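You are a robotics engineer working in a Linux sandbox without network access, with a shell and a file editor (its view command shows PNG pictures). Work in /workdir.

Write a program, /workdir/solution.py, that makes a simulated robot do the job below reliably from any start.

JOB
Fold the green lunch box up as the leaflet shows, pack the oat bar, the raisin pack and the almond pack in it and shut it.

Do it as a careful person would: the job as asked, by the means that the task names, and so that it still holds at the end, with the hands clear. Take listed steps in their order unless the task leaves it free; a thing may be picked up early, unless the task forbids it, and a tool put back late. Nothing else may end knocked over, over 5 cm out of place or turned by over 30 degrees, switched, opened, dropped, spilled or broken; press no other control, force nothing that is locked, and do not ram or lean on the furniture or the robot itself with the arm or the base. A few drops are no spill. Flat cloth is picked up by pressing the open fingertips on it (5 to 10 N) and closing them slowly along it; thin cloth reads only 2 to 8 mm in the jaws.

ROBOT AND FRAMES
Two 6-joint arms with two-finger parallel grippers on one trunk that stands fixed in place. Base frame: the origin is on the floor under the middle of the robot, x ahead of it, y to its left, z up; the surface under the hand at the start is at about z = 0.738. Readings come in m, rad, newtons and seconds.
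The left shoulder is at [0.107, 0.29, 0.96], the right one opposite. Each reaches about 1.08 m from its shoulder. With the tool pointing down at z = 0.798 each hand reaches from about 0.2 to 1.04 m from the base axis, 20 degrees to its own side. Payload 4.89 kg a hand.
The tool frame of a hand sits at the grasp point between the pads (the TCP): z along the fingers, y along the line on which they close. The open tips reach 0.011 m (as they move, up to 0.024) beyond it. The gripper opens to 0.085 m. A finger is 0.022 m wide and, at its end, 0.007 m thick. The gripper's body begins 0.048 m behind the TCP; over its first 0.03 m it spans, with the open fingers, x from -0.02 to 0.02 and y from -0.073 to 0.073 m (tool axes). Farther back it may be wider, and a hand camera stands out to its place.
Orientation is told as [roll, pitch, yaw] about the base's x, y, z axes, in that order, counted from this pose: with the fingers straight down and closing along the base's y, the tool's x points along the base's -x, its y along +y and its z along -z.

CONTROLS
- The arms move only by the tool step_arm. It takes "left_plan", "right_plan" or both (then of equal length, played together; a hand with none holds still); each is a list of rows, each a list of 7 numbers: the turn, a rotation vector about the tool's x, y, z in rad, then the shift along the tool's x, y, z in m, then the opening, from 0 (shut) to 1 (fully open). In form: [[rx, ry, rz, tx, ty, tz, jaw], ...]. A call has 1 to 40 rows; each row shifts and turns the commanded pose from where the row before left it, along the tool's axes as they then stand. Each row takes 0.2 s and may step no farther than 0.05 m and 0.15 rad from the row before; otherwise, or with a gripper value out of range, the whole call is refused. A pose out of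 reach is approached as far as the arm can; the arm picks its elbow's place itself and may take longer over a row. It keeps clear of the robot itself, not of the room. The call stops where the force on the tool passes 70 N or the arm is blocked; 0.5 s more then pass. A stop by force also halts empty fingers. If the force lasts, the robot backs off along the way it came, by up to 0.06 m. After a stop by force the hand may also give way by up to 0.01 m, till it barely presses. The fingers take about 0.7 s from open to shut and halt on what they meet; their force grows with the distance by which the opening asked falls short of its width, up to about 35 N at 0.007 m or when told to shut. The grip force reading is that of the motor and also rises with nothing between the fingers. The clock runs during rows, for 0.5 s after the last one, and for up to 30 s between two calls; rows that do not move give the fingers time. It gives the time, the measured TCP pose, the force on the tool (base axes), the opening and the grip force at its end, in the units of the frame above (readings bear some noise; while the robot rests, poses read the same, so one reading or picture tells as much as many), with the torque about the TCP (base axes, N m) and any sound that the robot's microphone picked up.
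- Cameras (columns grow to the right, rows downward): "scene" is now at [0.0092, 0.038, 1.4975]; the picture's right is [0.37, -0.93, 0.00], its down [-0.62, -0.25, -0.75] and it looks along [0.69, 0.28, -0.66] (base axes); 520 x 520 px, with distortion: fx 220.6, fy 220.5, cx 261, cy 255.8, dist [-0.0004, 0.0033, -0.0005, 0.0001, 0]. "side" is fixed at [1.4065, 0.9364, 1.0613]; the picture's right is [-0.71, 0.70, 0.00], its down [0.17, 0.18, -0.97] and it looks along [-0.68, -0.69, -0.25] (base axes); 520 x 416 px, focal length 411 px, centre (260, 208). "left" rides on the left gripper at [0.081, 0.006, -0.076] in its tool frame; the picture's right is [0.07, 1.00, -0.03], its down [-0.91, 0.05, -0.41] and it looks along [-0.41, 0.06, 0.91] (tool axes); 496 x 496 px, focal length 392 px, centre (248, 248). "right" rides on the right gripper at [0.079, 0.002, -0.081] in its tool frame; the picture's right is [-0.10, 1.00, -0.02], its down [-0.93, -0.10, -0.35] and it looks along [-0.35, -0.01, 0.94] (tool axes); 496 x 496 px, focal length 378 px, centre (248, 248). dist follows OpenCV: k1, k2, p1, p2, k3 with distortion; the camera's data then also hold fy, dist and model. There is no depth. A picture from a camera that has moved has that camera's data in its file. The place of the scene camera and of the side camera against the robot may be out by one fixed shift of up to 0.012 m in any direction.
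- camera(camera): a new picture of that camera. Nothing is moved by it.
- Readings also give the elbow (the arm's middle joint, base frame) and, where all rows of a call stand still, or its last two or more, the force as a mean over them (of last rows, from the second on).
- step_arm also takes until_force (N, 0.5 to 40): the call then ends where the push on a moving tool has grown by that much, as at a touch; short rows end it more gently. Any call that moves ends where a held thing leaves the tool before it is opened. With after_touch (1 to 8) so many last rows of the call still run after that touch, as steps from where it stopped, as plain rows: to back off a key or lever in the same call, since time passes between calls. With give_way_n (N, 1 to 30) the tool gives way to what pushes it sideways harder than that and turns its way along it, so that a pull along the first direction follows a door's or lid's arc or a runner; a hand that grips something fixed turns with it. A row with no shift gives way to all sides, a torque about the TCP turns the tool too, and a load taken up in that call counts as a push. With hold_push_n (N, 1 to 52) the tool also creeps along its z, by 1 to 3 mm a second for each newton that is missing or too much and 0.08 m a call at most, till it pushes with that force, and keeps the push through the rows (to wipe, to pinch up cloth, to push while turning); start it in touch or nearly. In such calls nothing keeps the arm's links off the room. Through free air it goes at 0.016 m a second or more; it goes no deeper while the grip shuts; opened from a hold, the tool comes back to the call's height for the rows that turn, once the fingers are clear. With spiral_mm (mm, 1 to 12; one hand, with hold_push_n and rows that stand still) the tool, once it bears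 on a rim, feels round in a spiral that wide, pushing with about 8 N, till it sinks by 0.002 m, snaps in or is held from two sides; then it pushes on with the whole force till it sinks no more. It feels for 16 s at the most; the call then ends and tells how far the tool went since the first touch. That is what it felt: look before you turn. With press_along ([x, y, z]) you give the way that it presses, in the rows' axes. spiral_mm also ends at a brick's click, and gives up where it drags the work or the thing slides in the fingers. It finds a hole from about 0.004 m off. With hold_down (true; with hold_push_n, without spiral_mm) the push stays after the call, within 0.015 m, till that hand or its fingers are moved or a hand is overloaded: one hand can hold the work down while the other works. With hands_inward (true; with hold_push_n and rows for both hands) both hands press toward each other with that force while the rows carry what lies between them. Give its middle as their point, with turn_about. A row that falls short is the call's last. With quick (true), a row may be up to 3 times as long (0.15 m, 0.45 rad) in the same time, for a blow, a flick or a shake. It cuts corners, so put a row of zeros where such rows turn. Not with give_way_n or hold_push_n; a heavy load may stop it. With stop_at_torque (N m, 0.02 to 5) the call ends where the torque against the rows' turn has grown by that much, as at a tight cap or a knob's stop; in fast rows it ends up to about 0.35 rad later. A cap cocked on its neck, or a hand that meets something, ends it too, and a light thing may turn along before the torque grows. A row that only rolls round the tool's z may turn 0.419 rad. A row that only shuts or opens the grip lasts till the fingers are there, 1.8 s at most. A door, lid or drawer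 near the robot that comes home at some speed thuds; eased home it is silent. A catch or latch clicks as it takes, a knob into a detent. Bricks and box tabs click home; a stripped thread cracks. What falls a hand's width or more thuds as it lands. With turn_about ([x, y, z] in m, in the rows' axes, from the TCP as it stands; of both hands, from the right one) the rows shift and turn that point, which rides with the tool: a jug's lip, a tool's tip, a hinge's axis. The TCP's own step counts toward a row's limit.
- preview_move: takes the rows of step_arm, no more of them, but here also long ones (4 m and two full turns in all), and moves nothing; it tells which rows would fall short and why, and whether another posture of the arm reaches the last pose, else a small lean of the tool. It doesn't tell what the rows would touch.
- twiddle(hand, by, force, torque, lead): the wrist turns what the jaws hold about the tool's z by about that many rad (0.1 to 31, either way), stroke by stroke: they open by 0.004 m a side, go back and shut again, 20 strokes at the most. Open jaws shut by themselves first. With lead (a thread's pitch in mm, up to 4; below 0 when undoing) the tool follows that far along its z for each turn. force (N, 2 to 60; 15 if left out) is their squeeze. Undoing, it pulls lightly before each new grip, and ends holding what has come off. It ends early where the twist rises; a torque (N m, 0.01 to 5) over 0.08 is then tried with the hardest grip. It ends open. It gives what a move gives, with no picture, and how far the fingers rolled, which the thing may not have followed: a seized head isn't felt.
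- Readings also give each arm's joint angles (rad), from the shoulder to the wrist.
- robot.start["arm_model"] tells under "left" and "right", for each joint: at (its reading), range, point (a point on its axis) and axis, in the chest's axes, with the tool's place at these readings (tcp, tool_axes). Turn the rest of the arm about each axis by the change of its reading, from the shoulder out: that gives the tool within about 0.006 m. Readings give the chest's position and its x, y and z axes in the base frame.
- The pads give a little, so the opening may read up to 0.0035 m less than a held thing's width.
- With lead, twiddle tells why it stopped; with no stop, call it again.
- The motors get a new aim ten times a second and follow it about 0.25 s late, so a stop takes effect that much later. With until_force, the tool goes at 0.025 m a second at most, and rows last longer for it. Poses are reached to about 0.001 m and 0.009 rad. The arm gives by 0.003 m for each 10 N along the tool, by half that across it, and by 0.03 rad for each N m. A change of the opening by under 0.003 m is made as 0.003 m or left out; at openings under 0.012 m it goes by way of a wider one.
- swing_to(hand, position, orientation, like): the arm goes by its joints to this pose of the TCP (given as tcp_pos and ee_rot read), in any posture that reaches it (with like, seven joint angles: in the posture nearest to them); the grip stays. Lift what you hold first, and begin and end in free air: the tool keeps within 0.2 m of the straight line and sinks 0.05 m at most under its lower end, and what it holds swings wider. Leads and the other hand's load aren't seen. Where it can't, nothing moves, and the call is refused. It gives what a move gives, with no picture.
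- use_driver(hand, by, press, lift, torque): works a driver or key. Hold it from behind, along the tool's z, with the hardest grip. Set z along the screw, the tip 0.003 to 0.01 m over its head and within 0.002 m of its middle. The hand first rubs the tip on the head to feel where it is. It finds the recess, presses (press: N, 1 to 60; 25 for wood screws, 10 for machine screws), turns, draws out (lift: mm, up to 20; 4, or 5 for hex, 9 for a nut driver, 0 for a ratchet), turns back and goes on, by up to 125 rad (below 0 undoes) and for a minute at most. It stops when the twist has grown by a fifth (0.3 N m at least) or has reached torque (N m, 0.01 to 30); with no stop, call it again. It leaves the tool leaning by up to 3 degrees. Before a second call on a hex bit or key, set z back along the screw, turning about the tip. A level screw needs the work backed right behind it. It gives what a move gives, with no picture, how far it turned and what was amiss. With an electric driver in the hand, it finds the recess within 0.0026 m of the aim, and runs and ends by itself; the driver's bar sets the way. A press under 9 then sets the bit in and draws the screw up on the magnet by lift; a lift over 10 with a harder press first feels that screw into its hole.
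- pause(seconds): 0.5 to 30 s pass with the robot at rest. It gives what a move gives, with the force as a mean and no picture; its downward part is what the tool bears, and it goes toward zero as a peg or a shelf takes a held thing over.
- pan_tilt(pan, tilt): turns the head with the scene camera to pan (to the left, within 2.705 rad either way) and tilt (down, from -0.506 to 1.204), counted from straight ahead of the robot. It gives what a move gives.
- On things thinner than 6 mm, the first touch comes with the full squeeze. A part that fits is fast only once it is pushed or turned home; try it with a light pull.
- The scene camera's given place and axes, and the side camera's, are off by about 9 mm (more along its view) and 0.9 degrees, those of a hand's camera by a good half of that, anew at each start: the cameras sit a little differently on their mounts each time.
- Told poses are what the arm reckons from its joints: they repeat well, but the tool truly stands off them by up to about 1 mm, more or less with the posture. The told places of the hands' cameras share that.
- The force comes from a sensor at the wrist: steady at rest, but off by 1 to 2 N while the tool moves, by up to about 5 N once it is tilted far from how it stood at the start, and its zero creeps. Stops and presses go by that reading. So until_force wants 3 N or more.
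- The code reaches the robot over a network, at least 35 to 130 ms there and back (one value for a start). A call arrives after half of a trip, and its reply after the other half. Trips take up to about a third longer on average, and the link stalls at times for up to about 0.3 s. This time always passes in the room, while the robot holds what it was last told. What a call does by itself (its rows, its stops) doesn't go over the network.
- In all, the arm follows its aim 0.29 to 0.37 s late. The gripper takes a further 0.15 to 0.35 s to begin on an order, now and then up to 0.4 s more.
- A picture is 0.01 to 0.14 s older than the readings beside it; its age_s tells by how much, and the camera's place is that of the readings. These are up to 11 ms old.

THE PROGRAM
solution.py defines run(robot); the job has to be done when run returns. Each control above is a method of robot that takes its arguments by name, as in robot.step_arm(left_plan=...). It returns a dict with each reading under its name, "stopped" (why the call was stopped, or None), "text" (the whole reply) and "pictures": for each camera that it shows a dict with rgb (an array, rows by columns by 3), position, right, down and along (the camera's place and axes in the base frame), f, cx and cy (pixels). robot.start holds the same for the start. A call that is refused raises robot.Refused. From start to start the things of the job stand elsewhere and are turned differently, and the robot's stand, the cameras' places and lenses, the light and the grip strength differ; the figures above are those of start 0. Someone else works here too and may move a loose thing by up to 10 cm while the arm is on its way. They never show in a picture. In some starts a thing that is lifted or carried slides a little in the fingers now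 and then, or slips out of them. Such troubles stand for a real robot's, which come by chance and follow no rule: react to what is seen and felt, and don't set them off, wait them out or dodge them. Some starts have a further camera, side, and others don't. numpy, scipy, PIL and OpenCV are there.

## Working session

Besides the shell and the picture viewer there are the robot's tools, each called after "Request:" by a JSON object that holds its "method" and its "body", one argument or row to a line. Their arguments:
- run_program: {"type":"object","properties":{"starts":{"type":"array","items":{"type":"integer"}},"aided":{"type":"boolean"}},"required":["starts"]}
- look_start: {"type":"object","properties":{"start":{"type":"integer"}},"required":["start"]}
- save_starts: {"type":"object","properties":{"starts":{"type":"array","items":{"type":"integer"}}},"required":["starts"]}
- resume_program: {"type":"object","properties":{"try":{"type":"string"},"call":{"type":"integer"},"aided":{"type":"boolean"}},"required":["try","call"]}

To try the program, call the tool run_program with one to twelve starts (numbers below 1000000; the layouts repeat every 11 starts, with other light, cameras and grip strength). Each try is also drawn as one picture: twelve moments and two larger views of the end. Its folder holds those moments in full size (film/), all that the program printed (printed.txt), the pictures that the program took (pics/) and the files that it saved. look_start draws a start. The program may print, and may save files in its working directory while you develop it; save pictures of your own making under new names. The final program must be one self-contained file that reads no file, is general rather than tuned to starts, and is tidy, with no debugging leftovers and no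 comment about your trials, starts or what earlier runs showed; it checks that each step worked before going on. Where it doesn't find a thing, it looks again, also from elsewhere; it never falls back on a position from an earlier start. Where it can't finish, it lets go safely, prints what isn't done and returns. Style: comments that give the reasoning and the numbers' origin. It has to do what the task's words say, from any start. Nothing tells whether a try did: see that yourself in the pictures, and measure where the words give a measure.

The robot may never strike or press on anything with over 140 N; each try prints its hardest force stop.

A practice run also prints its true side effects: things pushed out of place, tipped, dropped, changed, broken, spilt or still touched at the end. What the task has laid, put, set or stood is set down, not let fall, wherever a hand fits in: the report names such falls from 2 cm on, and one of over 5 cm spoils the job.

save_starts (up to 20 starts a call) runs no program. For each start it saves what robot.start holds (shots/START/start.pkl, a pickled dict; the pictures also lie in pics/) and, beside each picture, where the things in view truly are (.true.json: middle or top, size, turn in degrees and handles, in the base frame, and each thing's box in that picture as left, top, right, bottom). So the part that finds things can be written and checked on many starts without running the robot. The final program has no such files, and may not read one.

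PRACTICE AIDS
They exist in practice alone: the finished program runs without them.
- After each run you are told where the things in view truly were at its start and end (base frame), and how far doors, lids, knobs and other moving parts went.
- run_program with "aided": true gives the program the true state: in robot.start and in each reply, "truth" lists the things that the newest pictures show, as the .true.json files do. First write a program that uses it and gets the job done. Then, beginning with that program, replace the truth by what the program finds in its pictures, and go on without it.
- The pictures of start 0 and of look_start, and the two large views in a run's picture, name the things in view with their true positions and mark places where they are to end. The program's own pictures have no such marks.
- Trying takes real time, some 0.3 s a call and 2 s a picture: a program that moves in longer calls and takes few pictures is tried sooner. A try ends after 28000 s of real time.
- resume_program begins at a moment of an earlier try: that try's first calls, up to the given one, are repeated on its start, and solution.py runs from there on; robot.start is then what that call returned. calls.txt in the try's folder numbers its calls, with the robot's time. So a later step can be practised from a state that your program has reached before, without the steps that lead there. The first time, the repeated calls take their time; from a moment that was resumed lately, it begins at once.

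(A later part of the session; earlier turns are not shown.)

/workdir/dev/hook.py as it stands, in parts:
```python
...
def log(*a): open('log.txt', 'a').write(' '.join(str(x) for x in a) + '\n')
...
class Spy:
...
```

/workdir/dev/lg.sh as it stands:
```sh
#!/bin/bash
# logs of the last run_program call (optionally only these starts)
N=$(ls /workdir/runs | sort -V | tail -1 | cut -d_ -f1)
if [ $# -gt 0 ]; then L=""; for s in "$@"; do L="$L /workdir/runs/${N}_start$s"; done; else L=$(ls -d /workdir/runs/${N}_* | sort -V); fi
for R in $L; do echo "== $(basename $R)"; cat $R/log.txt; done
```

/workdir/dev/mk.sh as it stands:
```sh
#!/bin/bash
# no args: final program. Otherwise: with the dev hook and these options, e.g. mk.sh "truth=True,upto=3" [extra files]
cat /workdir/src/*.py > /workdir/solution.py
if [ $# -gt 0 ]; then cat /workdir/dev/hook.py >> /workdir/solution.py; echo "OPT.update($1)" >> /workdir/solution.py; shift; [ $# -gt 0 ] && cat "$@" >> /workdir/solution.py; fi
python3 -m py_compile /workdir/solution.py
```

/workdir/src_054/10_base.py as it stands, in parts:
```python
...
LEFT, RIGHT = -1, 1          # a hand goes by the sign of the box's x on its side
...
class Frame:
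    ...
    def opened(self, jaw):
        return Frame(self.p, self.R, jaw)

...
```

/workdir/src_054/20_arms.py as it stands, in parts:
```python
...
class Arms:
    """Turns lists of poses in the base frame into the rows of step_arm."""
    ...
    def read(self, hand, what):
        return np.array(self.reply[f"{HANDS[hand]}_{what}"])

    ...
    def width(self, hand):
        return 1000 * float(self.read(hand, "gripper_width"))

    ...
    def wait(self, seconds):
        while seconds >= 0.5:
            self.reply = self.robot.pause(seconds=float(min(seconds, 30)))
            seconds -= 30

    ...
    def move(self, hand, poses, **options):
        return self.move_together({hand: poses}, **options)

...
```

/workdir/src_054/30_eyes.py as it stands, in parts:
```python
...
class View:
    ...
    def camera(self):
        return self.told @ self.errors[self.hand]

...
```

```bash
cd /workdir && python3 dev/sum.py | sed -E 's/\[(lwt|rwt)[^]]*\]/L/g; s/\[(bw[0-9]+ )?(low|row)(89|9[01]) [^]]*\]/R/g; s/\[(bw[0-9]+ )?[lr]fe(9[0-3]|8[7-9]) [lr]be(8[5-9]|9[0-2])\]/E/g'
```

```text
== 055_start101 [err3:-2,15,-0] [err2:1,13,-0] [mv-0,5,2 err3:-1,14,-0] place 3 29 [ 540. -192. 732.9] -70 pickR12 55alm(-314,392,16;6) pickR11 70oat(-60,361,16;6) [mv-77,-5,-15 err2:-3,13,0] [mv-6,-0,5 err2:-3,13,0] [mv-58,36,-19 err2:-10,8,0] [mv-1,-14,3 err2:-10,8,0] [mv-35,18,-14 err2:-13,5,-0] [mv-1,-5,-0 err2:-13,5,-0] [mv-36,12,-14 err2:-13,2,-0] [mv4,-6,0 err2:-13,2,-0] [mv12,-1,-0] 128alm(-294,-95,16;89) 131rai(288,418,16;-72) 134oat(-234,153,16;90) [fw24] [fw85] [tf21] [bw61 l-0] [bw86] E E L [low35] L [row32] R cc R R cc R [llw97] [rlw96] [tf65] [l-14] 509alm(-283,-112,16;92) pickR12 525alm(-32,6,19;90) 536rai(273,429,16;-70) 543rai(229,258,16;-69) pickR20 559rai(33,3,19;-90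) 570oat(-235,138,16;92) 
!! pack the oat bar: the fingers shut without the oat bar
 584oat(-243,68,16;90) pickL10 600oat(6,4,35;30)tilt2 [q0.84] [l90 tf90] 
end 633 calls 1626.0 s; real 1909 cpu 128
== 055_start102 place 3 16 [ 540. -216. 735.5] -65 
!! set the raisin pack aside: the fingers met something over the raisin pack
 45rai(-259,222,16;-178) pickR16 60rai(-442,288,16;-152) 
>> 70 ['heard: crack']
 pickL8 
!! set the oat bar aside: it slipped out of the fingers
 75oat(-195,270,16;108) pickL11 
!! set the oat bar aside: it slipped out of the fingers
 90oat(-235,350,16;47) 148alm(387,453,16;65) 150rai(-286,-99,16;-90) 153oat(-244,110,16;109) pickL15 168oat(-280,128,16;90) [fw21] 
>> 206 ['stopped in row 32 (left hand): the force on the tool passed its limit at 70 N (the readings are from after the']
!! set the front wall upright: the arm stopped: stopped in row 32 (left hand): the force on the tool passed its limit at 70 N (the readings are from after the stop); the 
 [fw72] [fw85] [tf22] [bw60 l0] [bw86] [mv1,5,1 err1:1,5,0] E E L [low33] L [row34] R cc R R cc R [llw96] 
>> 520 ['left hand out of reach, approached as far as the arm can: row 3 (row 3: the arm would meet the other arm; shor']
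!! Giving up, as the arm stopped: out of reach. Not done: fold the lid's wings and flap, pack the snacks, shut the lid.
end 522 calls 1351.0 s; real 1605 cpu 97
== 055_start103 place 2 30 [528. 48. 737.2] -115 pickL14 53alm(-202,-118,16;-64) pickR12 68oat(424,450,16;116) [mv8,-0,-0] 110alm(-626,42,16;-90) 112rai(-653,333,16;120) 115oat(171,278,16;90) [fw22] [fw83] [tf19] [bw61 l-1] [bw87] E E L [low35] L [row35] R cc R R cc R [llw96] [rlw95] [tf65] [l-14] 490alm(-632,-10,16;-85) pickL6 504alm(-32,5,19;-90) 515rai(-684,278,16;125) 522rai(-577,136,16;125) pickL6 537rai(34,3,19;90) 548oat(142,295,16;95) pickR12 
!! pack the oat bar: it slipped out of the fingers
 561oat(155,280,16;122) pickR13 578oat(-12,5,35;150)tilt1 [q0.81] [l90 tf90] 
end 611 calls 1590.8 s; real 1779 cpu 114
== 055_start104 place 2 23 [576. 12. 735.9] -110 pickL10 53alm(-123,-205,16;-43) 103alm(-556,48,16;-87) 105rai(-500,340,16;133) 107oat(-618,206,16;-144) [fw0] [fw23] [fw84] [tf16] [tf26] [bw61 l0] [bw86] [mv2,5,1 err1:2,5,1] E E L [low37] L [row37] [bw86 low88 lwt92/77 liw91/102] cc R R cc R [llw95] [rlw98] [tf68] [l-13] 524alm(-565,24,16;-85) pickL10 539alm(-31,3,19;-89) 550rai(-518,317,16;135) 
!! pack the raisin pack: the fingers missed the raisin pack
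 556rai(-603,349,16;137) 563rai(-524,186,16;137) pickL16 580rai(30,1,19;91) 591oat(-632,180,16;-142) 598oat(-581,118,16;-142) pickL7 613oat(6,-0,35;-150) [q0.84] [l91 tf90] 
end 646 calls 1685.2 s; real 1867 cpu 119
== 055_start105 place 2 34 [564. 0. 734.9] -110 pickR10 54oat(418,301,16;92) [mv-2,-7,-0] 97alm(-662,158,16;-16) 99rai(-509,417,16;77) 102oat(90,368,16;89) [fw-0] [fw21] [fw83] [tf19] [bw61 l-0] [bw87] E E L [low34] L [row37] R cc R R cc R [llw96] [rlw96] [tf66] [l-14 tf56] 498alm(-676,109,16;-13) pickL13 513alm(-33,6,19;-90) 524rai(-540,379,16;80) 
!! pack the raisin pack: the fingers missed the raisin pack
 530rai(-559,463,16;79) 
>> 533 ['left hand out of reach, approached as far as the arm can: row 5 (row 5: joint 3 at its end (1 is at the should']
!! pack the raisin pack: the arm stopped: out of reach
 535rai(-559,464,16;79) 
>> 538 ['left hand out of reach, approached as far as the arm can: row 4 (row 4: joint 3 at its end (1 is at the should']
!! pack the raisin pack: the arm stopped: out of reach
 540rai(-559,463,16;79) 
>> 543 ['left hand out of reach, approached as far as the arm can: row 5 (row 5: joint 3 at its end (1 is at the should']
!! pack the raisin pack: the arm stopped: out of reach
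 545rai(-559,463,16;79) 
>> 548 ['left hand out of reach, approached as far as the arm can: row 4 (row 4: joint 3 at its end (1 is at the should']
!! pack the raisin pack: the arm stopped: out of reach
 550rai(-558,463,16;79) 
>> 553 ['left hand out of reach, approached as far as the arm can: row 5 (row 5: joint 3 at its end (1 is at the should']
!! pack the raisin pack: the arm stopped: out of reach
 555rai(-559,464,16;79) 
>> 558 ['left hand out of reach, approached as far as the arm can: row 4 (row 4: joint 3 at its end (1 is at the should']
!! pack the raisin pack: the arm stopped: out of reach
 560rai(-559,464,16;79) 
>> 563 ['left hand out of reach, approached as far as the arm can: row 4 (row 4: joint 3 at its end (1 is at the should']
!! pack the raisin pack: the arm stopped: out of reach
 565rai(-559,463,16;79) 
!! Giving up, as could not pack the raisin pack. Not done: pack the snacks, shut the lid.
end 566 calls 1508.7 s; real 1719 cpu 112
== 055_start106 place 2 22 [576. -48. 746.4] -105 pickR11 53rai(601,140,16;-82) [q0.64 mv115,-5,-4 err2:-14,14,-9] [mv-2,5,0] 96alm(-526,382,16;91) 99rai(229,151,16;-93) 102oat(-600,325,16;116) [fw23] [fw83] [tf23] [bw61 l-0] [bw86] [err1:2,5,0] E E L [low36] L [row35] R cc R R cc R [llw96] [rlw97] [tf66] [l-13 tf56] 477alm(-553,348,16;94) 484alm(-486,215,16;95) pickL14 500alm(-35,1,19;90) 511rai(216,167,16;-89) pickR11 526rai(31,4,19;-90) 537oat(-622,288,16;120) pickL10 554oat(5,3,35;30)tilt2 [q0.84] [l92 tf88] 
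end 587 calls 1552.1 s; real 1766 cpu 117
== 055_start107 place 2 12 [552. 156. 730.5] -110 pickR12 56oat(448,275,16;123) [mv3,-8,-0] 106alm(-578,115,16;1) 108rai(-441,360,16;92) 111oat(259,125,16;91) [fw23] [fw84] [tf12] [tf25] [bw61 l-0] [bw86] E E L [low37] L [row38] R cc R R cc R [llw96] [rlw96] [tf66] [l-14] 507alm(-585,92,16;3) pickL10 522alm(-32,3,19;-90) 533rai(-458,340,16;94) pickL7 548rai(33,4,19;90) 559oat(250,134,16;93) pickR8 576oat(-14,2,35;150) [q0.84] [l91 tf90] 
end 609 calls 1556.1 s; real 1774 cpu 113
== 055_start108 place 2 38 [564. -48. 734.6] -105 pickR13 54rai(510,86,16;-38) 95alm(-493,340,16;21) 98rai(122,-177,16;-87) 101oat(-332,382,16;128) [fw23] [fw84] [tf19] [bw62 l-0] [bw88] E E L [low35] L [row37] R cc R R cc R [llw90] [rlw91] [tf67] [l-13 tf55] 476alm(-528,293,16;27) 483alm(-524,170,16;27) pickL11 499alm(-33,3,19;89) 510rai(132,-165,16;-82) pickR11 524rai(33,5,19;-91) 535oat(-371,349,16;133) 542oat(-362,210,16;134) pickL11 560oat(3,0,35;30)tilt1 [q0.83] [l91 tf89] 
end 593 calls 1572.4 s; real 1813 cpu 119
== 055_start109 place 2 36 [540. 0. 738.9] -75 pickL8 53alm(471,-289,16;-59) [q0.56 mv102,-10,-12 err2:-39,32,-23] [q0.57 mv61,-28,-29 err2:-72,45,-39] 94alm(-79,-194,16;-90) 96rai(-325,691,16;143) 98oat(-463,512,16;154) [fw21] [fw84] [tf19] [bw62 l-1] [bw87] E E L [low35] L [row32] R cc R R cc R [llw94] [rlw96] [tf65] [l-14] 473alm(-73,-196,16;-89) pickL12 487alm(-34,2,19;-90) 498rai(-337,683,16;144) 505rai(-328,506,16;148) pickL10 522rai(33,3,19;90) 533oat(-471,502,16;155) pickL7 548oat(7,2,35;-150) [q0.84] [l91 tf90] 
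end 581 calls 1490.4 s; real 1779 cpu 121
== 055_start110 place 2 35 [540. -24. 737.3] -100 pickR7 55rai(433,413,16;138) 102alm(-659,336,16;5) 105rai(225,160,16;91) 108oat(-491,483,16;22) [fw23] [fw84] [tf15] [tf26] [bw60 l0] [bw86] [mv1,5,1 err1:1,5,1] E E L [low36] L [row37] R cc R R cc R [llw95] [rlw97] [tf67] [l-13 tf56] 504alm(-660,329,16;5) 511alm(-592,254,16;6) pickL6 526alm(-34,5,19;90) 537rai(225,161,16;92) pickR12 553rai(29,2,19;91) 564oat(-493,479,16;22) 571oat(-463,311,16;30) pickL11 588oat(5,3,35;30) [q0.84] [l91 tf89] 
end 621 calls 1640.8 s; real 1841 cpu 122
== 055_start112 place 3 29 [ 540. -192. 732.9] -70 pickR8 53alm(-355,-16,16;6) pickR11 67oat(-381,178,16;7) [mv-10,4,0] 119alm(131,-202,16;87) 121rai(330,394,16;-75) 123oat(-64,-200,16;87) [fw23] [fw84] [tf20] [bw60 l0] [bw87] E E L [low36] L [row37] R cc R R cc R [llw92] [rlw93] [tf66] [l-13 tf56] 498alm(129,-206,16;84) pickR11 512alm(128,-207,16;90) pickR11 526alm(128,-207,16;90) 533alm(128,-207,16;90) pickR10 547alm(129,-206,16;90) pickR9 561alm(129,-205,16;91) 568alm(129,-207,16;91) 
!! pack the almond pack: the fingers shut without the almond pack
 580alm(46,-252,16;91) 587alm(53,-190,16;91) 
!! Giving up, as could not pack the almond pack. Not done: pack the snacks, shut the lid.
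end 588 calls 1494.3 s; real 1772 cpu 121
== 055_start113 place 3 16 [ 540. -216. 734.8] -65 pickR7 
!! set the raisin pack aside: it slipped out of the fingers
 49rai(-322,211,16;-169) pickR14 63rai(-441,305,16;-153) pickL12 
!! set the oat bar aside: it slipped out of the fingers
 77oat(-199,307,16;91) pickL13 91oat(-231,406,16;27) 149alm(395,445,16;65) 152rai(-288,-96,16;-91) 154oat(-277,136,16;89) [fw23] [fw84] [tf14] [tf25] [bw60 l0] [bw84] [mv1,6,1 err1:-0,5,0] E E L [low35] L [row36] R cc R R cc R [llw95] 
>> 507 ['left hand out of reach, approached as far as the arm can: row 3 (row 3: the arm would meet the other arm; shor']
!! Giving up, as the arm stopped: out of reach. Not done: fold the lid's wings and flap, pack the snacks, shut the lid.
end 509 calls 1298.1 s; real 1561 cpu 98
```

```bash
cd /workdir; head -16 runs/055_start102/log.txt | cut -c1-200; sed -n '61,75p' runs/055_start102/calls.txt | tr '\n' ';'; echo;  head -12 runs/055_start113/log.txt | cut -c1-200; grep -h " pick " runs/055_start*/log.txt | awk '{print $5,$7,$9,$11}' | tr '\n' ';'; ls runs/055_start102
```

```text
place 3 16 [ 540.  -216.   735.5] -65 ear:49,58 side:58,58 roll:16,42 wing:22,36 flap:-55,29 back:-55,56 push:-55,18 front:4,58 lid:39,19 tuck:33,58 look:58,58,44,58 [0.735, 0.738]
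!! set the raisin pack aside: the fingers met something over the raisin pack
45 rai box -259,222,16 yaw -178 s1.10 q0.96 err -1,3 tilt 0
54 pick right jaw 38.0 w 42.3 F 16 [0.062, 0.043, 0.017]
60 rai box -442,288,16 yaw -152 s1.10 q0.96 err 2,-11 tilt 0
   >> 70 ['heard: crack']
71 pick left jaw 24.8 w 27.1 F 8 [0.086, 0.032, 0.016]
!! set the oat bar aside: it slipped out of the fingers
75 oat box -195,270,16 yaw 108 s0.94 q0.89 err -3,2 tilt 0
86 pick left jaw 24.5 w 26.9 F 11 [0.086, 0.032, 0.016]
!! set the oat bar aside: it slipped out of the fingers
90 oat box -235,350,16 yaw 47 s0.95 q0.90 err 5,-8 tilt 0
137 fit8 q0.98 mv 4,-1,-0 err 1,-0,0 
148 alm box 387,453,16 yaw 65 s0.95 q0.92 err 0,-0 tilt 0
150 rai box -286,-99,16 yaw -90 s1.09 q0.95 err 0,-1 tilt 0
153 oat box -244,110,16 yaw 109 s0.93 q0.90 err 0,0 tilt 0
61 128.2 s step_arm;62 135.9 s step_arm;63 135.9 s camera;64 137.4 s step_arm;65 141.3 s step_arm;66 142.6 s step_arm;67 144.3 s step_arm;68 145.6 s step_arm;69 147.0 s step_arm;70 149.0 s step_arm;71 150.5 s step_arm;72 152.7 s step_arm;73 158.0 s step_arm;74 161.9 s step_arm;75 162.0 s camera;
place 3 16 [ 540.  -216.   734.8] -65 ear:45,57 side:57,57 roll:16,42 wing:20,36 flap:-55,29 back:-55,56 push:-55,18 front:4,57 lid:39,19 tuck:33,57 look:57,57,44,57 [0.735, 0.739]
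46 pick right jaw 40.2 w 42.8 F 7 [0.062, 0.043, 0.017]
!! set the raisin pack aside: it slipped out of the fingers
49 rai box -322,211,16 yaw -169 s1.06 q0.96 err -1,-1 tilt 0
57 pick right jaw 37.8 w 42.5 F 14 [0.062, 0.043, 0.017]
63 rai box -441,305,16 yaw -153 s1.12 q0.97 err 4,1 tilt 0
73 pick left jaw 27.6 w 31.7 F 12 [0.086, 0.032, 0.016]
!! set the oat bar aside: it slipped out of the fingers
77 oat box -199,307,16 yaw 91 s1.00 q0.94 err 4,2 tilt 0
86 pick left jaw 27.6 w 31.7 F 13 [0.086, 0.032, 0.016]
91 oat box -231,406,16 yaw 27 s1.00 q0.95 err 4,4 tilt 0
146 fit8 q0.98 mv -1,1,-0 err -0,0,-0 
35.3 38.4 12 0.039,;28.3 31.2 11 0.032,;35.4 38.4 12 0.039,;35.4 39.9 20 0.04,;28.9 31.2 10 0.032,;38.0 42.3 16 0.043,;24.8 27.1 8 0.032,;24.5 26.9 11 0.032,;23.4 26.9 15 0.032,;35.3 38.8 14 0.04,;31.8 34.8 12 0.036,;37.7 39.2 6 0.04,;36.9 39.2 6 0.039,;31.9 34.8 12 0.036,;30.9 34.8 13 0.036,;34.7 38.4 10 0.039,;34.7 38.7 10 0.039,;31.9 37.1 16 0.038,;28.4 30.7 7 0.031,;32.8 36.0 10 0.037,;39.5 43.6 13 0.044,;34.3 37.1 11 0.038,;40.7 44.5 14 0.045,;34.2 37.1 11 0.038,;30.5 32.6 10 0.034,;27.4 31.2 12 0.032,;38.0 41.6 10 0.042,;38.3 40.8 7 0.041,;28.9 31.2 8 0.032,;35.0 39.7 13 0.04,;38.4 41.6 11 0.042,;36.3 40.3 11 0.04,;27.4 31.2 11 0.032,;41.3 44.5 8 0.045,;40.0 44.5 12 0.045,;35.8 38.7 10 0.039,;31.1 33.5 7 0.035,;34.7 38.1 7 0.038,;36.3 40.3 6 0.041,;32.2 37.8 12 0.038,;29.1 34.9 11 0.036,;34.8 38.4 8 0.039,;25.9 31.2 11 0.032,;33.4 38.4 11 0.039,;33.6 38.4 11 0.039,;33.4 38.4 10 0.039,;34.2 38.4 9 0.039,;40.2 42.8 7 0.043,;37.8 42.5 14 0.043,;27.6 31.7 12 0.032,;27.6 31.7 13 0.032,;calls.txt
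film
film.png
fits.pkl
log.txt
pics
printed.txt
solution.py
survey.pkl
```

```bash
cd /workdir && cat > /tmp/x.py <<'E'

def run(robot):
    global SPY; SPY = Spy(robot); a = Arms(SPY); h = LEFT
    def go(j, n=3):
        a.move(h, [a.aim[h].opened(j)] * n); o = '%.1f:%.1f/%.0f' % (j, a.width(h), a.read(h, 'grasp_force')); return o
    for j in np.arange(33, 25, -0.7):
        o = [go(j + 3.7), go(j)]
        for _ in range(3): a.wait(0.5); o.append('%.1f/%.0f' % (a.width(h), a.read(h, 'grasp_force')))
        log(*o, a.read(h, 'force'), SPY.t)
E
dev/mk.sh "truth=False" dev/resume.py /tmp/x.py
```

```text
(no output)
```

Request:
{"method": "resume_program", "body": {
  "try": "055_start102",
  "call": 66,
  "aided": true
}}

```text
start 102: the program ran to its end; ended at 217 s after 61 calls; force stops 0; side effects: lb oats is still touched; picture: runs/056_start102/film.png
truly, at the start (base frame, m): green lunch box middle [0.76, -0.322, 0.737], turned -3.0 degrees; oat bar middle [0.578, -0.046, 0.744], turned 111.0 degrees; green lunch box inside top [0.761, -0.318, 0.739], turned -3.0 degrees; raisin pack middle [0.494, -0.141, 0.744], turned -176.0 degrees; almond pack middle [1.115, -0.377, 0.744], turned 0.0 degrees; green lunch box left front ear middle [0.646, -0.397, 0.737], turned to 0.0 degrees (shut 90.0, open 0.0); green lunch box left inner wall middle [0.581, -0.313, 0.737], turned to -0.0 degrees (shut 90.0, open 0.0); green lunch box left wall top middle [0.611, -0.315, 0.737], turned to -0.0 degrees (shut 90.0, open 0.0); green lunch box left outer wall middle [0.642, -0.316, 0.737], turned to 0.0 degrees (shut 90.0, open 0.0); green lunch box front wall middle [0.757, -0.403, 0.737], turned to -0.0 degrees (shut 90.0, open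 0.0); leaflet middle [0.868, 0.122, 0.868], turned 13.0 degrees; green lunch box left lid wing middle [0.669, -0.155, 0.737], turned to 0.0 degrees (shut 90.0, open 0.0); green lunch box tuck flap middle [0.772, -0.084, 0.737], turned to 0.0 degrees (shut 90.0, open 0.0); green lunch box left back ear middle [0.653, -0.236, 0.737], turned to 0.0 degrees (shut 90.0, open 0.0); green lunch box lid middle [0.768, -0.16, 0.737], turned to 0.0 degrees (shut 90.0, open 0.0); green lunch box right front ear middle [0.868, -0.407, 0.737], turned to 0.0 degrees (shut 90.0, open 0.0)
truly, at the end (base frame, m): green lunch box middle [0.76, -0.322, 0.737], turned -3.0 degrees; oat bar middle [0.581, -0.044, 0.744], turned 112.0 degrees; green lunch box inside top [0.761, -0.318, 0.738], turned -3.0 degrees; raisin pack middle [0.331, 0.001, 0.744], turned -155.0 degrees; almond pack middle [1.115, -0.377, 0.744], turned 0.0 degrees; green lunch box left lid wing middle [0.669, -0.155, 0.737], turned to 0.0 degrees (shut 90.0, open 0.0); green lunch box tuck flap middle [0.772, -0.084, 0.737], turned to 0.0 degrees (shut 90.0, open 0.0); green lunch box left back ear middle [0.653, -0.236, 0.737], turned to 0.0 degrees (shut 90.0, open 0.0); green lunch box lid middle [0.768, -0.16, 0.737], turned to 0.0 degrees (shut 90.0, open 0.0); green lunch box back wall middle [0.764, -0.24, 0.737], turned to -0.0 degrees (shut 90.0, open 0.0); green lunch box left inner wall middle [0.581, -0.313, 0.737], turned to -0.0 degrees (shut 90.0, open 0.0); green lunch box left wall top middle [0.611, -0.315, 0.737], turned to -0.0 degrees (shut 90.0, open 0.0); green lunch box left outer wall middle [0.642, -0.316, 0.737], turned to 0.0 degrees (shut 90.0, open 0.0); green lunch box right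 lid wing middle [0.868, -0.164, 0.737], turned to 0.0 degrees (shut 90.0, open 0.0); leaflet middle [0.868, 0.122, 0.868], turned 13.0 degrees; green lunch box right back ear middle [0.875, -0.247, 0.737], turned to 0.0 degrees (shut 90.0, open 0.0)
truly, parts that move: green lunch box left front ear turns from 90 (shut) to 0 (open) degrees: 0 at the start, 0 to 0 on the way, 0 at the end; green lunch box left inner wall turns from 90 (shut) to 0 (open) degrees: -0 at the start, -0 to -0 on the way, -0 at the end; green lunch box left wall top turns from 90 (shut) to 0 (open) degrees: -0 at the start, -0 to -0 on the way, -0 at the end; green lunch box left outer wall turns from 90 (shut) to 0 (open) degrees: 0 at the start, 0 to 0 on the way, 0 at the end; green lunch box front wall turns from 90 (shut) to 0 (open) degrees: -0 at the start, -0 to -0 on the way, 0 at the end; green lunch box left lid wing turns from 90 (shut) to 0 (open) degrees: 0 at the start, 0 to 0 on the way, 0 at the end; green lunch box tuck flap turns from 90 (shut) to 0 (open) degrees: 0 at the start, 0 to 0 on the way, 0 at the end; green lunch box left back ear turns from 90 (shut) to 0 (open) degrees: 0 at the start, 0 to 0 on the way, 0 at the end
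```

```bash
cd /workdir && dev/lg.sh
```

```text
== 056_start102
36.7:37.3/0 33.0:33.1/0 33.1/0 33.1/0 33.1/0 [0.1 0.7 0.6] 150.2
36.0:36.3/0 32.3:32.4/0 32.4/0 32.4/0 32.4/0 [0.3 0.7 0.8] 155.9
35.3:35.2/0 31.6:32.0/2 32.0/2 32.0/2 32.0/2 [0.1 0.7 0.8] 161.6
34.6:34.7/0 30.9:32.0/4 32.0/3 32.0/3 32.0/3 [0.3 0.7 0.9] 167.4
33.9:34.7/0 30.2:31.5/6 31.5/6 31.5/6 31.5/6 [0.1 0.6 1.3] 173.7
33.2:34.5/0 29.5:31.5/7 31.5/7 31.5/7 31.5/7 [-0.1  0.7  1.7] 179.7
32.5:31.5/7 28.8:31.5/10 31.5/10 31.5/10 31.5/10 [-0.3  0.5  0.7] 185.4
31.8:31.5/10 28.1:31.5/11 31.5/11 31.5/11 31.5/11 [-0.1  0.3  0.7] 191.2
31.1:31.5/11 27.4:31.3/14 31.3/15 31.3/14 31.3/14 [0.  0.5 0.6] 196.9
30.4:32.0/4 26.7:30.8/18 30.8/18 30.8/17 30.8/18 [-0.5  0.8  1.2] 203.7
29.7:31.5/5 26.0:30.4/17 30.4/16 30.4/16 30.4/16 [-1.2  0.6  3.5] 210.5
29.0:30.8/7 25.3:30.4/19 30.4/20 30.4/19 30.4/19 [-0.9  1.   4.7] 216.6
```

```bash
cd /workdir && cat > /tmp/x.py <<'E'

def run(robot):
    global SPY; SPY = Spy(robot); h = LEFT
    log(robot.start['left_gripper_width'], robot.start['left_grasp_force'])
    def go(j, n=3):
        t = SPY.t; r = SPY.step_arm(left_plan=[[0] * 6 + [j / 85]] * n); return '%.1f:%.1f/%.0f(%.1fs)' % (j, 1000 * r['left_gripper_width'], r['left_grasp_force'], SPY.t - t)
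    for w in (34.8, 35.1, 35.4, 35.7, 36, 36.3, 34.5, 34.2, 33.9, 33.6, 34.8):
        log(*[go(j) for j in (w + 2, w - 1, w - 4, w - 7)], go(w + 6))
E
dev/mk.sh "truth=False" dev/resume.py /tmp/x.py
```

```text
(no output)
```

Request:
{"method": "resume_program", "body": {
  "try": "055_start102",
  "call": 66,
  "aided": true
}}

```text
start 102: the program ran to its end; ended at 222 s after 55 calls; force stops 0; side effects: lb oats broken; the hand isn't clear of lb oats; picture: runs/057_start102/film.png
truly, at the start (base frame, m): green lunch box middle [0.76, -0.322, 0.737], turned -3.0 degrees; oat bar middle [0.578, -0.046, 0.744], turned 111.0 degrees; green lunch box inside top [0.761, -0.318, 0.739], turned -3.0 degrees; raisin pack middle [0.494, -0.141, 0.744], turned -176.0 degrees; almond pack middle [1.115, -0.377, 0.744], turned 0.0 degrees; green lunch box left front ear middle [0.646, -0.397, 0.737], turned to 0.0 degrees (shut 90.0, open 0.0); green lunch box left inner wall middle [0.581, -0.313, 0.737], turned to -0.0 degrees (shut 90.0, open 0.0); green lunch box left wall top middle [0.611, -0.315, 0.737], turned to -0.0 degrees (shut 90.0, open 0.0); green lunch box left outer wall middle [0.642, -0.316, 0.737], turned to 0.0 degrees (shut 90.0, open 0.0); green lunch box front wall middle [0.757, -0.403, 0.737], turned to -0.0 degrees (shut 90.0, open 0.0); leaflet middle [0.868, 0.122, 0.868], turned 13.0 degrees; green lunch box left lid wing middle [0.669, -0.155, 0.737], turned to 0.0 degrees (shut 90.0, open 0.0); green lunch box tuck flap middle [0.772, -0.084, 0.737], turned to 0.0 degrees (shut 90.0, open 0.0); green lunch box left back ear middle [0.653, -0.236, 0.737], turned to 0.0 degrees (shut 90.0, open 0.0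); green lunch box lid middle [0.768, -0.16, 0.737], turned to 0.0 degrees (shut 90.0, open 0.0); green lunch box right front ear middle [0.868, -0.407, 0.737], turned to 0.0 degrees (shut 90.0, open 0.0)
truly, at the end (base frame, m): green lunch box middle [0.76, -0.322, 0.737], turned -3.0 degrees; oat bar middle [0.582, -0.045, 0.744], turned 112.0 degrees; green lunch box inside top [0.761, -0.318, 0.738], turned -3.0 degrees; raisin pack middle [0.331, 0.001, 0.744], turned -155.0 degrees; almond pack middle [1.115, -0.377, 0.744], turned 0.0 degrees; green lunch box left lid wing middle [0.669, -0.155, 0.737], turned to 0.0 degrees (shut 90.0, open 0.0); green lunch box tuck flap middle [0.772, -0.084, 0.737], turned to 0.0 degrees (shut 90.0, open 0.0); green lunch box left back ear middle [0.653, -0.236, 0.737], turned to 0.0 degrees (shut 90.0, open 0.0); green lunch box lid middle [0.768, -0.16, 0.737], turned to 0.0 degrees (shut 90.0, open 0.0); green lunch box back wall middle [0.764, -0.24, 0.737], turned to -0.0 degrees (shut 90.0, open 0.0); green lunch box left inner wall middle [0.581, -0.313, 0.737], turned to -0.0 degrees (shut 90.0, open 0.0); green lunch box left wall top middle [0.611, -0.315, 0.737], turned to -0.0 degrees (shut 90.0, open 0.0); green lunch box left outer wall middle [0.642, -0.316, 0.737], turned to 0.0 degrees (shut 90.0, open 0.0); green lunch box right lid wing middle [0.868, -0.164, 0.737], turned to 0.0 degrees (shut 90.0, open 0.0); leaflet middle [0.868, 0.122, 0.868], turned 13.0 degrees; green lunch box right back ear middle [0.875, -0.247, 0.737], turned to 0.0 degrees (shut 90.0, open 0.0)
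truly, parts that move: green lunch box left front ear turns from 90 (shut) to 0 (open) degrees: 0 at the start, 0 to 0 on the way, 0 at the end; green lunch box left inner wall turns from 90 (shut) to 0 (open) degrees: -0 at the start, -0 to -0 on the way, -0 at the end; green lunch box left wall top turns from 90 (shut) to 0 (open) degrees: -0 at the start, -0 to -0 on the way, -0 at the end; green lunch box left outer wall turns from 90 (shut) to 0 (open) degrees: 0 at the start, 0 to 0 on the way, 0 at the end; green lunch box front wall turns from 90 (shut) to 0 (open) degrees: -0 at the start, -0 to -0 on the way, -0 at the end; green lunch box left lid wing turns from 90 (shut) to 0 (open) degrees: 0 at the start, 0 to 0 on the way, 0 at the end; green lunch box tuck flap turns from 90 (shut) to 0 (open) degrees: 0 at the start, 0 to 0 on the way, 0 at the end; green lunch box left back ear turns from 90 (shut) to 0 (open) degrees: 0 at the start, 0 to 0 on the way, 0 at the end
```

```bash
cd /workdir && dev/lg.sh
```

```text
== 057_start102
0.0412 0.1
   >> 4 ['heard: crack']
36.8:37.3/0(1.7s) 33.8:34.5/0(1.3s) 30.8:28.3/24(1.4s) 27.8:37.5/0(2.0s) 40.8:40.7/0(1.3s)
37.1:37.5/0(1.3s) 34.1:34.7/0(1.3s) 31.1:31.5/0(1.3s) 28.1:28.3/0(1.3s) 41.1:41.6/0(1.7s)
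37.4:37.5/0(1.9s) 34.4:34.5/0(1.3s) 31.4:31.5/0(1.3s) 28.4:28.3/0(1.3s) 41.4:41.6/0(1.7s)
37.7:37.5/0(1.4s) 34.7:34.5/0(1.3s) 31.7:31.5/0(1.3s) 28.7:28.3/0(1.3s) 41.7:41.6/0(1.7s)
38.0:38.4/0(1.3s) 35.0:35.7/0(1.3s) 32.0:31.5/0(1.3s) 29.0:28.3/0(1.3s) 42.0:42.3/0(1.7s)
38.3:38.4/0(1.5s) 35.3:35.7/0(1.3s) 32.3:32.4/0(1.3s) 29.3:29.7/0(1.3s) 42.3:42.3/0(1.7s)
36.5:36.3/0(1.5s) 33.5:33.6/0(1.3s) 30.5:30.4/0(1.3s) 27.5:28.1/1(1.3s) 40.5:40.7/0(1.7s)
36.2:36.8/0(1.5s) 33.2:33.6/0(1.3s) 30.2:30.8/0(1.3s) 27.2:27.6/0(1.3s) 40.2:40.7/0(1.7s)
35.9:35.7/0(1.7s) 32.9:32.9/0(1.3s) 29.9:29.7/0(1.3s) 26.9:27.6/2(2.0s) 39.9:40.5/0(1.6s)
35.6:35.2/0(1.5s) 32.6:32.4/0(1.4s) 29.6:29.2/0(1.3s) 26.6:27.6/3(1.3s) 39.6:39.1/0(1.7s)
36.8:36.3/0(1.3s) 33.8:33.1/0(1.3s) 30.8:30.4/0(1.3s) 27.8:27.6/2(1.3s) 40.8:40.5/0(1.9s)
```

```bash
cd /workdir && cat > /tmp/x.py <<'E'

def run(robot):
    global SPY; SPY = Spy(robot); h = LEFT; rng = np.random.default_rng(1)
    def go(j, n=3, y=0):
        t = SPY.t; r = SPY.step_arm(left_plan=[[0] * 4 + [y / 1000 / n, 0, j / 85]] * n); return j, 1000 * r['left_gripper_width'], r['left_grasp_force'], SPY.t - t
    W = 31.7; side = 0
    def trial(name, js):
        nonlocal side
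        R = [go(j) for j in js]
        bad = any(f > 3.6 * max(W - j, 0) + 6 or abs(w - max(j, W)) > 1.6 for j, w, f, _ in R)
        if bad or name == 'first': log(name, *['%.1f:%.1f/%.0f(%.1f)' % r for r in R])
        go(W + 12); s = rng.uniform(-2.5, 2.5); go(W + 12, y=s - side); side = s
        return bad
    trial('first', [36.8, 33.8, 30.8, 27.8]); W = 27.7
    for name, d in (('A', 3), ('B', 3.6)):
        log(name, sum(trial(name, W - u + d * np.array([2, 1, 0])) for u in np.linspace(0.5, 2.5, 25)))
    log('C', sum(trial('C', [W - u]) for u in np.linspace(0.5, 3.5, 25)))
E
dev/mk.sh "truth=False" dev/resume.py /tmp/x.py
```

```text
(no output)
```

Request:
{"method": "resume_program", "body": {
  "try": "055_start102",
  "call": 66
}}

```text
start 102: the program ran to its end; ended at 644 s after 331 calls; force stops 0; side effects: lb oats broken; the hand isn't clear of lb oats; picture: runs/058_start102/film.png
truly, at the start (base frame, m): green lunch box middle [0.76, -0.322, 0.737], turned -3.0 degrees; oat bar middle [0.578, -0.046, 0.744], turned 111.0 degrees; green lunch box inside top [0.761, -0.318, 0.739], turned -3.0 degrees; raisin pack middle [0.494, -0.141, 0.744], turned -176.0 degrees; almond pack middle [1.115, -0.377, 0.744], turned 0.0 degrees; green lunch box left front ear middle [0.646, -0.397, 0.737], turned to 0.0 degrees (shut 90.0, open 0.0); green lunch box left inner wall middle [0.581, -0.313, 0.737], turned to -0.0 degrees (shut 90.0, open 0.0); green lunch box left wall top middle [0.611, -0.315, 0.737], turned to -0.0 degrees (shut 90.0, open 0.0); green lunch box left outer wall middle [0.642, -0.316, 0.737], turned to 0.0 degrees (shut 90.0, open 0.0); green lunch box front wall middle [0.757, -0.403, 0.737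], turned to -0.0 degrees (shut 90.0, open 0.0); leaflet middle [0.868, 0.122, 0.868], turned 13.0 degrees; green lunch box left lid wing middle [0.669, -0.155, 0.737], turned to 0.0 degrees (shut 90.0, open 0.0); green lunch box tuck flap middle [0.772, -0.084, 0.737], turned to 0.0 degrees (shut 90.0, open 0.0); green lunch box left back ear middle [0.653, -0.236, 0.737], turned to 0.0 degrees (shut 90.0, open 0.0); green lunch box lid middle [0.768, -0.16, 0.737], turned to 0.0 degrees (shut 90.0, open 0.0); green lunch box right front ear middle [0.868, -0.407, 0.737], turned to 0.0 degrees (shut 90.0, open 0.0)
truly, at the end (base frame, m): green lunch box middle [0.76, -0.322, 0.737], turned -3.0 degrees; oat bar middle [0.582, -0.046, 0.744], turned 112.0 degrees; green lunch box inside top [0.761, -0.318, 0.738], turned -3.0 degrees; raisin pack middle [0.331, 0.001, 0.744], turned -155.0 degrees; almond pack middle [1.115, -0.377, 0.744], turned 0.0 degrees; green lunch box left lid wing middle [0.669, -0.155, 0.737], turned to 0.0 degrees (shut 90.0, open 0.0); green lunch box tuck flap middle [0.772, -0.084, 0.737], turned to 0.0 degrees (shut 90.0, open 0.0); green lunch box left back ear middle [0.653, -0.236, 0.737], turned to 0.0 degrees (shut 90.0, open 0.0); green lunch box lid middle [0.768, -0.16, 0.737], turned to 0.0 degrees (shut 90.0, open 0.0); green lunch box back wall middle [0.764, -0.24, 0.737], turned to -0.0 degrees (shut 90.0, open 0.0); green lunch box left inner wall middle [0.581, -0.313, 0.737], turned to -0.0 degrees (shut 90.0, open 0.0); green lunch box left wall top middle [0.611, -0.315, 0.737], turned to -0.0 degrees (shut 90.0, open 0.0); green lunch box left outer wall middle [0.642, -0.316, 0.737], turned to 0.0 degrees (shut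 90.0, open 0.0); green lunch box right lid wing middle [0.868, -0.164, 0.737], turned to 0.0 degrees (shut 90.0, open 0.0); leaflet middle [0.868, 0.122, 0.868], turned 13.0 degrees; green lunch box right back ear middle [0.875, -0.247, 0.737], turned to 0.0 degrees (shut 90.0, open 0.0)
truly, parts that move: green lunch box left front ear turns from 90 (shut) to 0 (open) degrees: 0 at the start, 0 to 0 on the way, 0 at the end; green lunch box left inner wall turns from 90 (shut) to 0 (open) degrees: -0 at the start, -0 to -0 on the way, -0 at the end; green lunch box left wall top turns from 90 (shut) to 0 (open) degrees: -0 at the start, -0 to -0 on the way, -0 at the end; green lunch box left outer wall turns from 90 (shut) to 0 (open) degrees: 0 at the start, 0 to 0 on the way, 0 at the end; green lunch box front wall turns from 90 (shut) to 0 (open) degrees: -0 at the start, -0 to -0 on the way, -0 at the end; green lunch box left lid wing turns from 90 (shut) to 0 (open) degrees: 0 at the start, 0 to 0 on the way, 0 at the end; green lunch box tuck flap turns from 90 (shut) to 0 (open) degrees: 0 at the start, 0 to 0 on the way, 0 at the end; green lunch box left back ear turns from 90 (shut) to 0 (open) degrees: 0 at the start, 0 to 0 on the way, 0 at the end
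```

```bash
cd /workdir && dev/lg.sh
```

```text
== 058_start102
   >> 4 ['heard: crack']
first 36.8:37.3/0(1.7) 33.8:34.5/0(1.3) 30.8:28.3/24(1.4) 27.8:37.5/0(2.0)
A 0
B 0
C 24.6:26.0/6(3.0)
C 24.3:26.0/7(1.7)
C 24.2:26.0/8(2.4)
C 3
```

```bash
cd /workdir && cat > /tmp/x.py <<'E'

def run(robot):
    global SPY; SPY = Spy(robot); h = LEFT; rng = np.random.default_rng(1)
    def go(j, n=3, y=0):
        t = SPY.t; r = SPY.step_arm(left_plan=[[0] * 4 + [y / 1000 / n, 0, j / 85]] * n); return j, 1000 * r['left_gripper_width'], r['left_grasp_force'], SPY.t - t, str(np.array(r['left_force']))
    W = 31.7; side = 0
    def trial(name, js):
        nonlocal side
        R = []
        for j in js:
            R.append(go(j)); j, w, f = R[-1][:3]
            bad = f > 3.6 * max(W - j, 0) + 6 or abs(w - max(j, W)) > 1.6 and f > 2
            if bad:
                log(name, *['%.1f:%.1f/%.0f(%.1f)%s' % r for r in R[-2:]])
                for i in range(8):
                    r = SPY.camera(camera='left') if i < 4 else SPY.pause(seconds=0.5); t = SPY.T['oat bar']
                    log('  ', r.get('time'), r.get('left_gripper_width'), r.get('left_grasp_force'), r.get('left_force'), t['centre'], t['yaw'], t['tilt'])
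                break
        go(W + 12); s = rng.uniform(-2.5, 2.5); go(W + 12, y=s - side); side = s
        return bad
    trial('first', [36.8, 33.8, 30.8])
    for name, d in (('A', 3), ('B', 3.6)):
        log(name, sum(trial(name, W - u + d * np.array([2, 1, 0])) for u in np.linspace(0.5, 2.5, 25)))
    log('C', sum(trial('C', [W - u]) for u in np.linspace(0.5, 2.5, 15)))
E
dev/mk.sh "truth=False" dev/resume.py /tmp/x.py
```

```text
(no output)
```

Request:
{"method": "resume_program", "body": {
  "try": "055_start102",
  "call": 66,
  "aided": true
}}

```text
start 102: the program ran to its end; ended at 598 s after 316 calls; force stops 0; side effects: the hand isn't clear of lb oats; picture: runs/059_start102/film.png
truly, at the start (base frame, m): green lunch box middle [0.76, -0.322, 0.737], turned -3.0 degrees; oat bar middle [0.578, -0.046, 0.744], turned 111.0 degrees; green lunch box inside top [0.761, -0.318, 0.739], turned -3.0 degrees; raisin pack middle [0.494, -0.141, 0.744], turned -176.0 degrees; almond pack middle [1.115, -0.377, 0.744], turned 0.0 degrees; green lunch box left front ear middle [0.646, -0.397, 0.737], turned to 0.0 degrees (shut 90.0, open 0.0); green lunch box left inner wall middle [0.581, -0.313, 0.737], turned to -0.0 degrees (shut 90.0, open 0.0); green lunch box left wall top middle [0.611, -0.315, 0.737], turned to -0.0 degrees (shut 90.0, open 0.0); green lunch box left outer wall middle [0.642, -0.316, 0.737], turned to 0.0 degrees (shut 90.0, open 0.0); green lunch box front wall middle [0.757, -0.403, 0.737], turned to -0.0 degrees (shut 90.0, open 0.0); leaflet middle [0.868, 0.122, 0.868], turned 13.0 degrees; green lunch box left lid wing middle [0.669, -0.155, 0.737], turned to 0.0 degrees (shut 90.0,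 open 0.0); green lunch box tuck flap middle [0.772, -0.084, 0.737], turned to 0.0 degrees (shut 90.0, open 0.0); green lunch box left back ear middle [0.653, -0.236, 0.737], turned to 0.0 degrees (shut 90.0, open 0.0); green lunch box lid middle [0.768, -0.16, 0.737], turned to 0.0 degrees (shut 90.0, open 0.0); green lunch box right front ear middle [0.868, -0.407, 0.737], turned to 0.0 degrees (shut 90.0, open 0.0)
truly, at the end (base frame, m): green lunch box middle [0.76, -0.322, 0.737], turned -3.0 degrees; oat bar middle [0.581, -0.047, 0.744], turned 112.0 degrees; green lunch box inside top [0.761, -0.318, 0.738], turned -3.0 degrees; raisin pack middle [0.331, 0.001, 0.744], turned -155.0 degrees; almond pack middle [1.115, -0.377, 0.744], turned 0.0 degrees; green lunch box left lid wing middle [0.669, -0.155, 0.737], turned to 0.0 degrees (shut 90.0, open 0.0); green lunch box tuck flap middle [0.772, -0.084, 0.737], turned to 0.0 degrees (shut 90.0, open 0.0); green lunch box left back ear middle [0.653, -0.236, 0.737], turned to 0.0 degrees (shut 90.0, open 0.0); green lunch box lid middle [0.768, -0.16, 0.737], turned to 0.0 degrees (shut 90.0, open 0.0); green lunch box back wall middle [0.764, -0.24, 0.737], turned to -0.0 degrees (shut 90.0, open 0.0); green lunch box left inner wall middle [0.581, -0.313, 0.737], turned to -0.0 degrees (shut 90.0, open 0.0); green lunch box left wall top middle [0.611, -0.315, 0.737], turned to -0.0 degrees (shut 90.0, open 0.0); green lunch box left outer wall middle [0.642, -0.316, 0.737], turned to 0.0 degrees (shut 90.0, open 0.0); green lunch box right lid wing middle [0.868, -0.164, 0.737], turned to 0.0 degrees (shut 90.0, open 0.0); leaflet middle [0.868, 0.122, 0.868], turned 13.0 degrees; green lunch box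 right back ear middle [0.875, -0.247, 0.737], turned to 0.0 degrees (shut 90.0, open 0.0)
truly, parts that move: green lunch box left front ear turns from 90 (shut) to 0 (open) degrees: 0 at the start, 0 to 0 on the way, 0 at the end; green lunch box left inner wall turns from 90 (shut) to 0 (open) degrees: -0 at the start, -0 to -0 on the way, -0 at the end; green lunch box left wall top turns from 90 (shut) to 0 (open) degrees: -0 at the start, -0 to -0 on the way, -0 at the end; green lunch box left outer wall turns from 90 (shut) to 0 (open) degrees: 0 at the start, 0 to 0 on the way, 0 at the end; green lunch box front wall turns from 90 (shut) to 0 (open) degrees: -0 at the start, -0 to -0 on the way, -0 at the end; green lunch box left lid wing turns from 90 (shut) to 0 (open) degrees: 0 at the start, 0 to 0 on the way, 0 at the end; green lunch box tuck flap turns from 90 (shut) to 0 (open) degrees: 0 at the start, 0 to 0 on the way, 0 at the end; green lunch box left back ear turns from 90 (shut) to 0 (open) degrees: 0 at the start, 0 to 0 on the way, 0 at the end
```

```bash
cd /workdir && dev/lg.sh | head -40
```

```text
== 059_start102
first 33.8:34.5/0(1.3)[0.1 0.7 0.9] 30.8:28.3/24(1.4)[-0.5  1.3  3.1]
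   None None None None [0.582, -0.045, 0.744] 112.0 0
   None None None None [0.582, -0.045, 0.744] 112.0 0
   None None None None [0.582, -0.045, 0.744] 112.0 0
   None None None None [0.582, -0.045, 0.744] 112.0 0
   148.3 0.0313 0.1 [-0.1, 0.5, 0.8] [0.582, -0.045, 0.744] 112.0 0
   149.4 0.0313 0.2 [0.1, 0.4, 0.7] [0.582, -0.045, 0.744] 112.0 0
   150.4 0.0313 0.0 [0.2, 0.4, 0.7] [0.582, -0.045, 0.744] 112.0 0
   151.5 0.0313 0.1 [0.2, 0.3, 0.7] [0.582, -0.045, 0.744] 112.0 0
A 0
B 32.8:32.9/0(1.3)[ 0.2  1.3 -0.1] 29.2:29.7/2(1.3)[0.2 1.6 0. ]
   None None None None [0.581, -0.046, 0.744] 112.0 0
   None None None None [0.581, -0.046, 0.744] 112.0 0
   None None None None [0.581, -0.046, 0.744] 112.0 0
   None None None None [0.581, -0.046, 0.744] 112.0 0
   520.0 0.0297 1.5 [0.0, 1.4, -0.5] [0.581, -0.046, 0.744] 112.0 0
   521.1 0.0297 1.1 [0.0, 1.0, -0.3] [0.581, -0.046, 0.744] 112.0 0
   522.1 0.0297 1.5 [0.0, 1.3, -0.2] [0.581, -0.046, 0.744] 112.0 0
   523.2 0.0297 1.2 [0.0, 1.3, 0.0] [0.581, -0.046, 0.744] 112.0 0
B 1
C 0
```

```bash
cd /workdir && sed -n '45,55p' runs/055_start102/calls.txt | tr '\n' ';'; cat > /tmp/x.py <<'E'

def run(robot):
    global SPY; SPY = Spy(robot); h = LEFT
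    def go(j, n=1, y=0):
        t = SPY.t; r = SPY.step_arm(right_plan=[[0, 0, 0, y / 1000, 0, 0, j / 85]] * n); return 1000 * r['right_gripper_width'], r['right_grasp_force'], SPY.t - t
    W = 42.8
    for name, d, y in (('A', 3, 0), ('C', 8, 0), ('M', 8, 0.3)):
        o = []
        for u in np.arange(0.2, 3.1, 0.15):
            go(W + 12); go(W - u + d, 2)
            R = [go(W - u, 1, y * (-1) ** i) for i in range(4)]
            o.append('%.1f:' % (W - u) + ','.join('%.0f' % r[1] for r in R) + '/%.1f' % R[-1][0])
        log(name, *o)
E
dev/mk.sh "truth=False" dev/resume.py /tmp/x.py
```

```text
45 90.5 s camera;46 94.7 s step_arm;47 94.7 s camera;48 96.1 s step_arm;49 100.0 s step_arm;50 101.3 s step_arm;51 103.0 s step_arm;52 104.3 s step_arm;53 105.6 s step_arm;54 107.4 s step_arm;55 111.7 s step_arm;
```

Request:
{"method": "resume_program", "body": {
  "try": "055_start102",
  "call": 50
}}

```text
start 102: the program ran to its end; ended at 516 s after 360 calls; force stops 0; side effects: lb raisins is still touched; picture: runs/060_start102/film.png
truly, at the start (base frame, m): green lunch box middle [0.76, -0.322, 0.737], turned -3.0 degrees; oat bar middle [0.578, -0.046, 0.744], turned 111.0 degrees; green lunch box inside top [0.761, -0.318, 0.739], turned -3.0 degrees; raisin pack middle [0.494, -0.141, 0.744], turned -176.0 degrees; almond pack middle [1.115, -0.377, 0.744], turned 0.0 degrees; green lunch box left front ear middle [0.646, -0.397, 0.737], turned to 0.0 degrees (shut 90.0, open 0.0); green lunch box left inner wall middle [0.581, -0.313, 0.737], turned to -0.0 degrees (shut 90.0, open 0.0); green lunch box left wall top middle [0.611, -0.315, 0.737], turned to -0.0 degrees (shut 90.0, open 0.0); green lunch box left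 outer wall middle [0.642, -0.316, 0.737], turned to 0.0 degrees (shut 90.0, open 0.0); green lunch box front wall middle [0.757, -0.403, 0.737], turned to -0.0 degrees (shut 90.0, open 0.0); leaflet middle [0.868, 0.122, 0.868], turned 13.0 degrees; green lunch box left lid wing middle [0.669, -0.155, 0.737], turned to 0.0 degrees (shut 90.0, open 0.0); green lunch box tuck flap middle [0.772, -0.084, 0.737], turned to 0.0 degrees (shut 90.0, open 0.0); green lunch box left back ear middle [0.653, -0.236, 0.737], turned to 0.0 degrees (shut 90.0, open 0.0); green lunch box lid middle [0.768, -0.16, 0.737], turned to 0.0 degrees (shut 90.0, open 0.0); green lunch box right front ear middle [0.868, -0.407, 0.737], turned to 0.0 degrees (shut 90.0, open 0.0)
truly, at the end (base frame, m): green lunch box middle [0.76, -0.322, 0.737], turned -3.0 degrees; oat bar middle [0.578, -0.046, 0.744], turned 111.0 degrees; green lunch box inside top [0.761, -0.318, 0.738], turned -3.0 degrees; raisin pack middle [0.514, -0.085, 0.744], turned 179.0 degrees; almond pack middle [1.115, -0.377, 0.744], turned 0.0 degrees; green lunch box left lid wing middle [0.669, -0.155, 0.737], turned to 0.0 degrees (shut 90.0, open 0.0); green lunch box left back ear middle [0.653, -0.236, 0.737], turned to 0.0 degrees (shut 90.0, open 0.0); green lunch box left inner wall middle [0.581, -0.313, 0.737], turned to -0.0 degrees (shut 90.0, open 0.0); green lunch box left wall top middle [0.611, -0.315, 0.737], turned to -0.0 degrees (shut 90.0, open 0.0); green lunch box tuck flap middle [0.772, -0.084, 0.737], turned to 0.0 degrees (shut 90.0, open 0.0); green lunch box left outer wall middle [0.642, -0.316, 0.737], turned to 0.0 degrees (shut 90.0, open 0.0); green lunch box lid middle [0.768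, -0.16, 0.737], turned to 0.0 degrees (shut 90.0, open 0.0); green lunch box back wall middle [0.764, -0.24, 0.737], turned to -0.0 degrees (shut 90.0, open 0.0); green lunch box left front ear middle [0.646, -0.397, 0.737], turned to 0.0 degrees (shut 90.0, open 0.0); green lunch box right lid wing middle [0.868, -0.164, 0.737], turned to 0.0 degrees (shut 90.0, open 0.0); green lunch box right back ear middle [0.875, -0.247, 0.737], turned to 0.0 degrees (shut 90.0, open 0.0)
truly, parts that move: green lunch box left front ear turns from 90 (shut) to 0 (open) degrees: 0 at the start, 0 to 0 on the way, 0 at the end; green lunch box left inner wall turns from 90 (shut) to 0 (open) degrees: -0 at the start, -0 to -0 on the way, -0 at the end; green lunch box left wall top turns from 90 (shut) to 0 (open) degrees: -0 at the start, -0 to -0 on the way, -0 at the end; green lunch box left outer wall turns from 90 (shut) to 0 (open) degrees: 0 at the start, 0 to 0 on the way, 0 at the end; green lunch box front wall turns from 90 (shut) to 0 (open) degrees: -0 at the start, -0 to -0 on the way, 0 at the end; green lunch box left lid wing turns from 90 (shut) to 0 (open) degrees: 0 at the start, 0 to 0 on the way, 0 at the end; green lunch box tuck flap turns from 90 (shut) to 0 (open) degrees: 0 at the start, 0 to 0 on the way, 0 at the end; green lunch box left back ear turns from 90 (shut) to 0 (open) degrees: 0 at the start, 0 to 0 on the way, 0 at the end
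```

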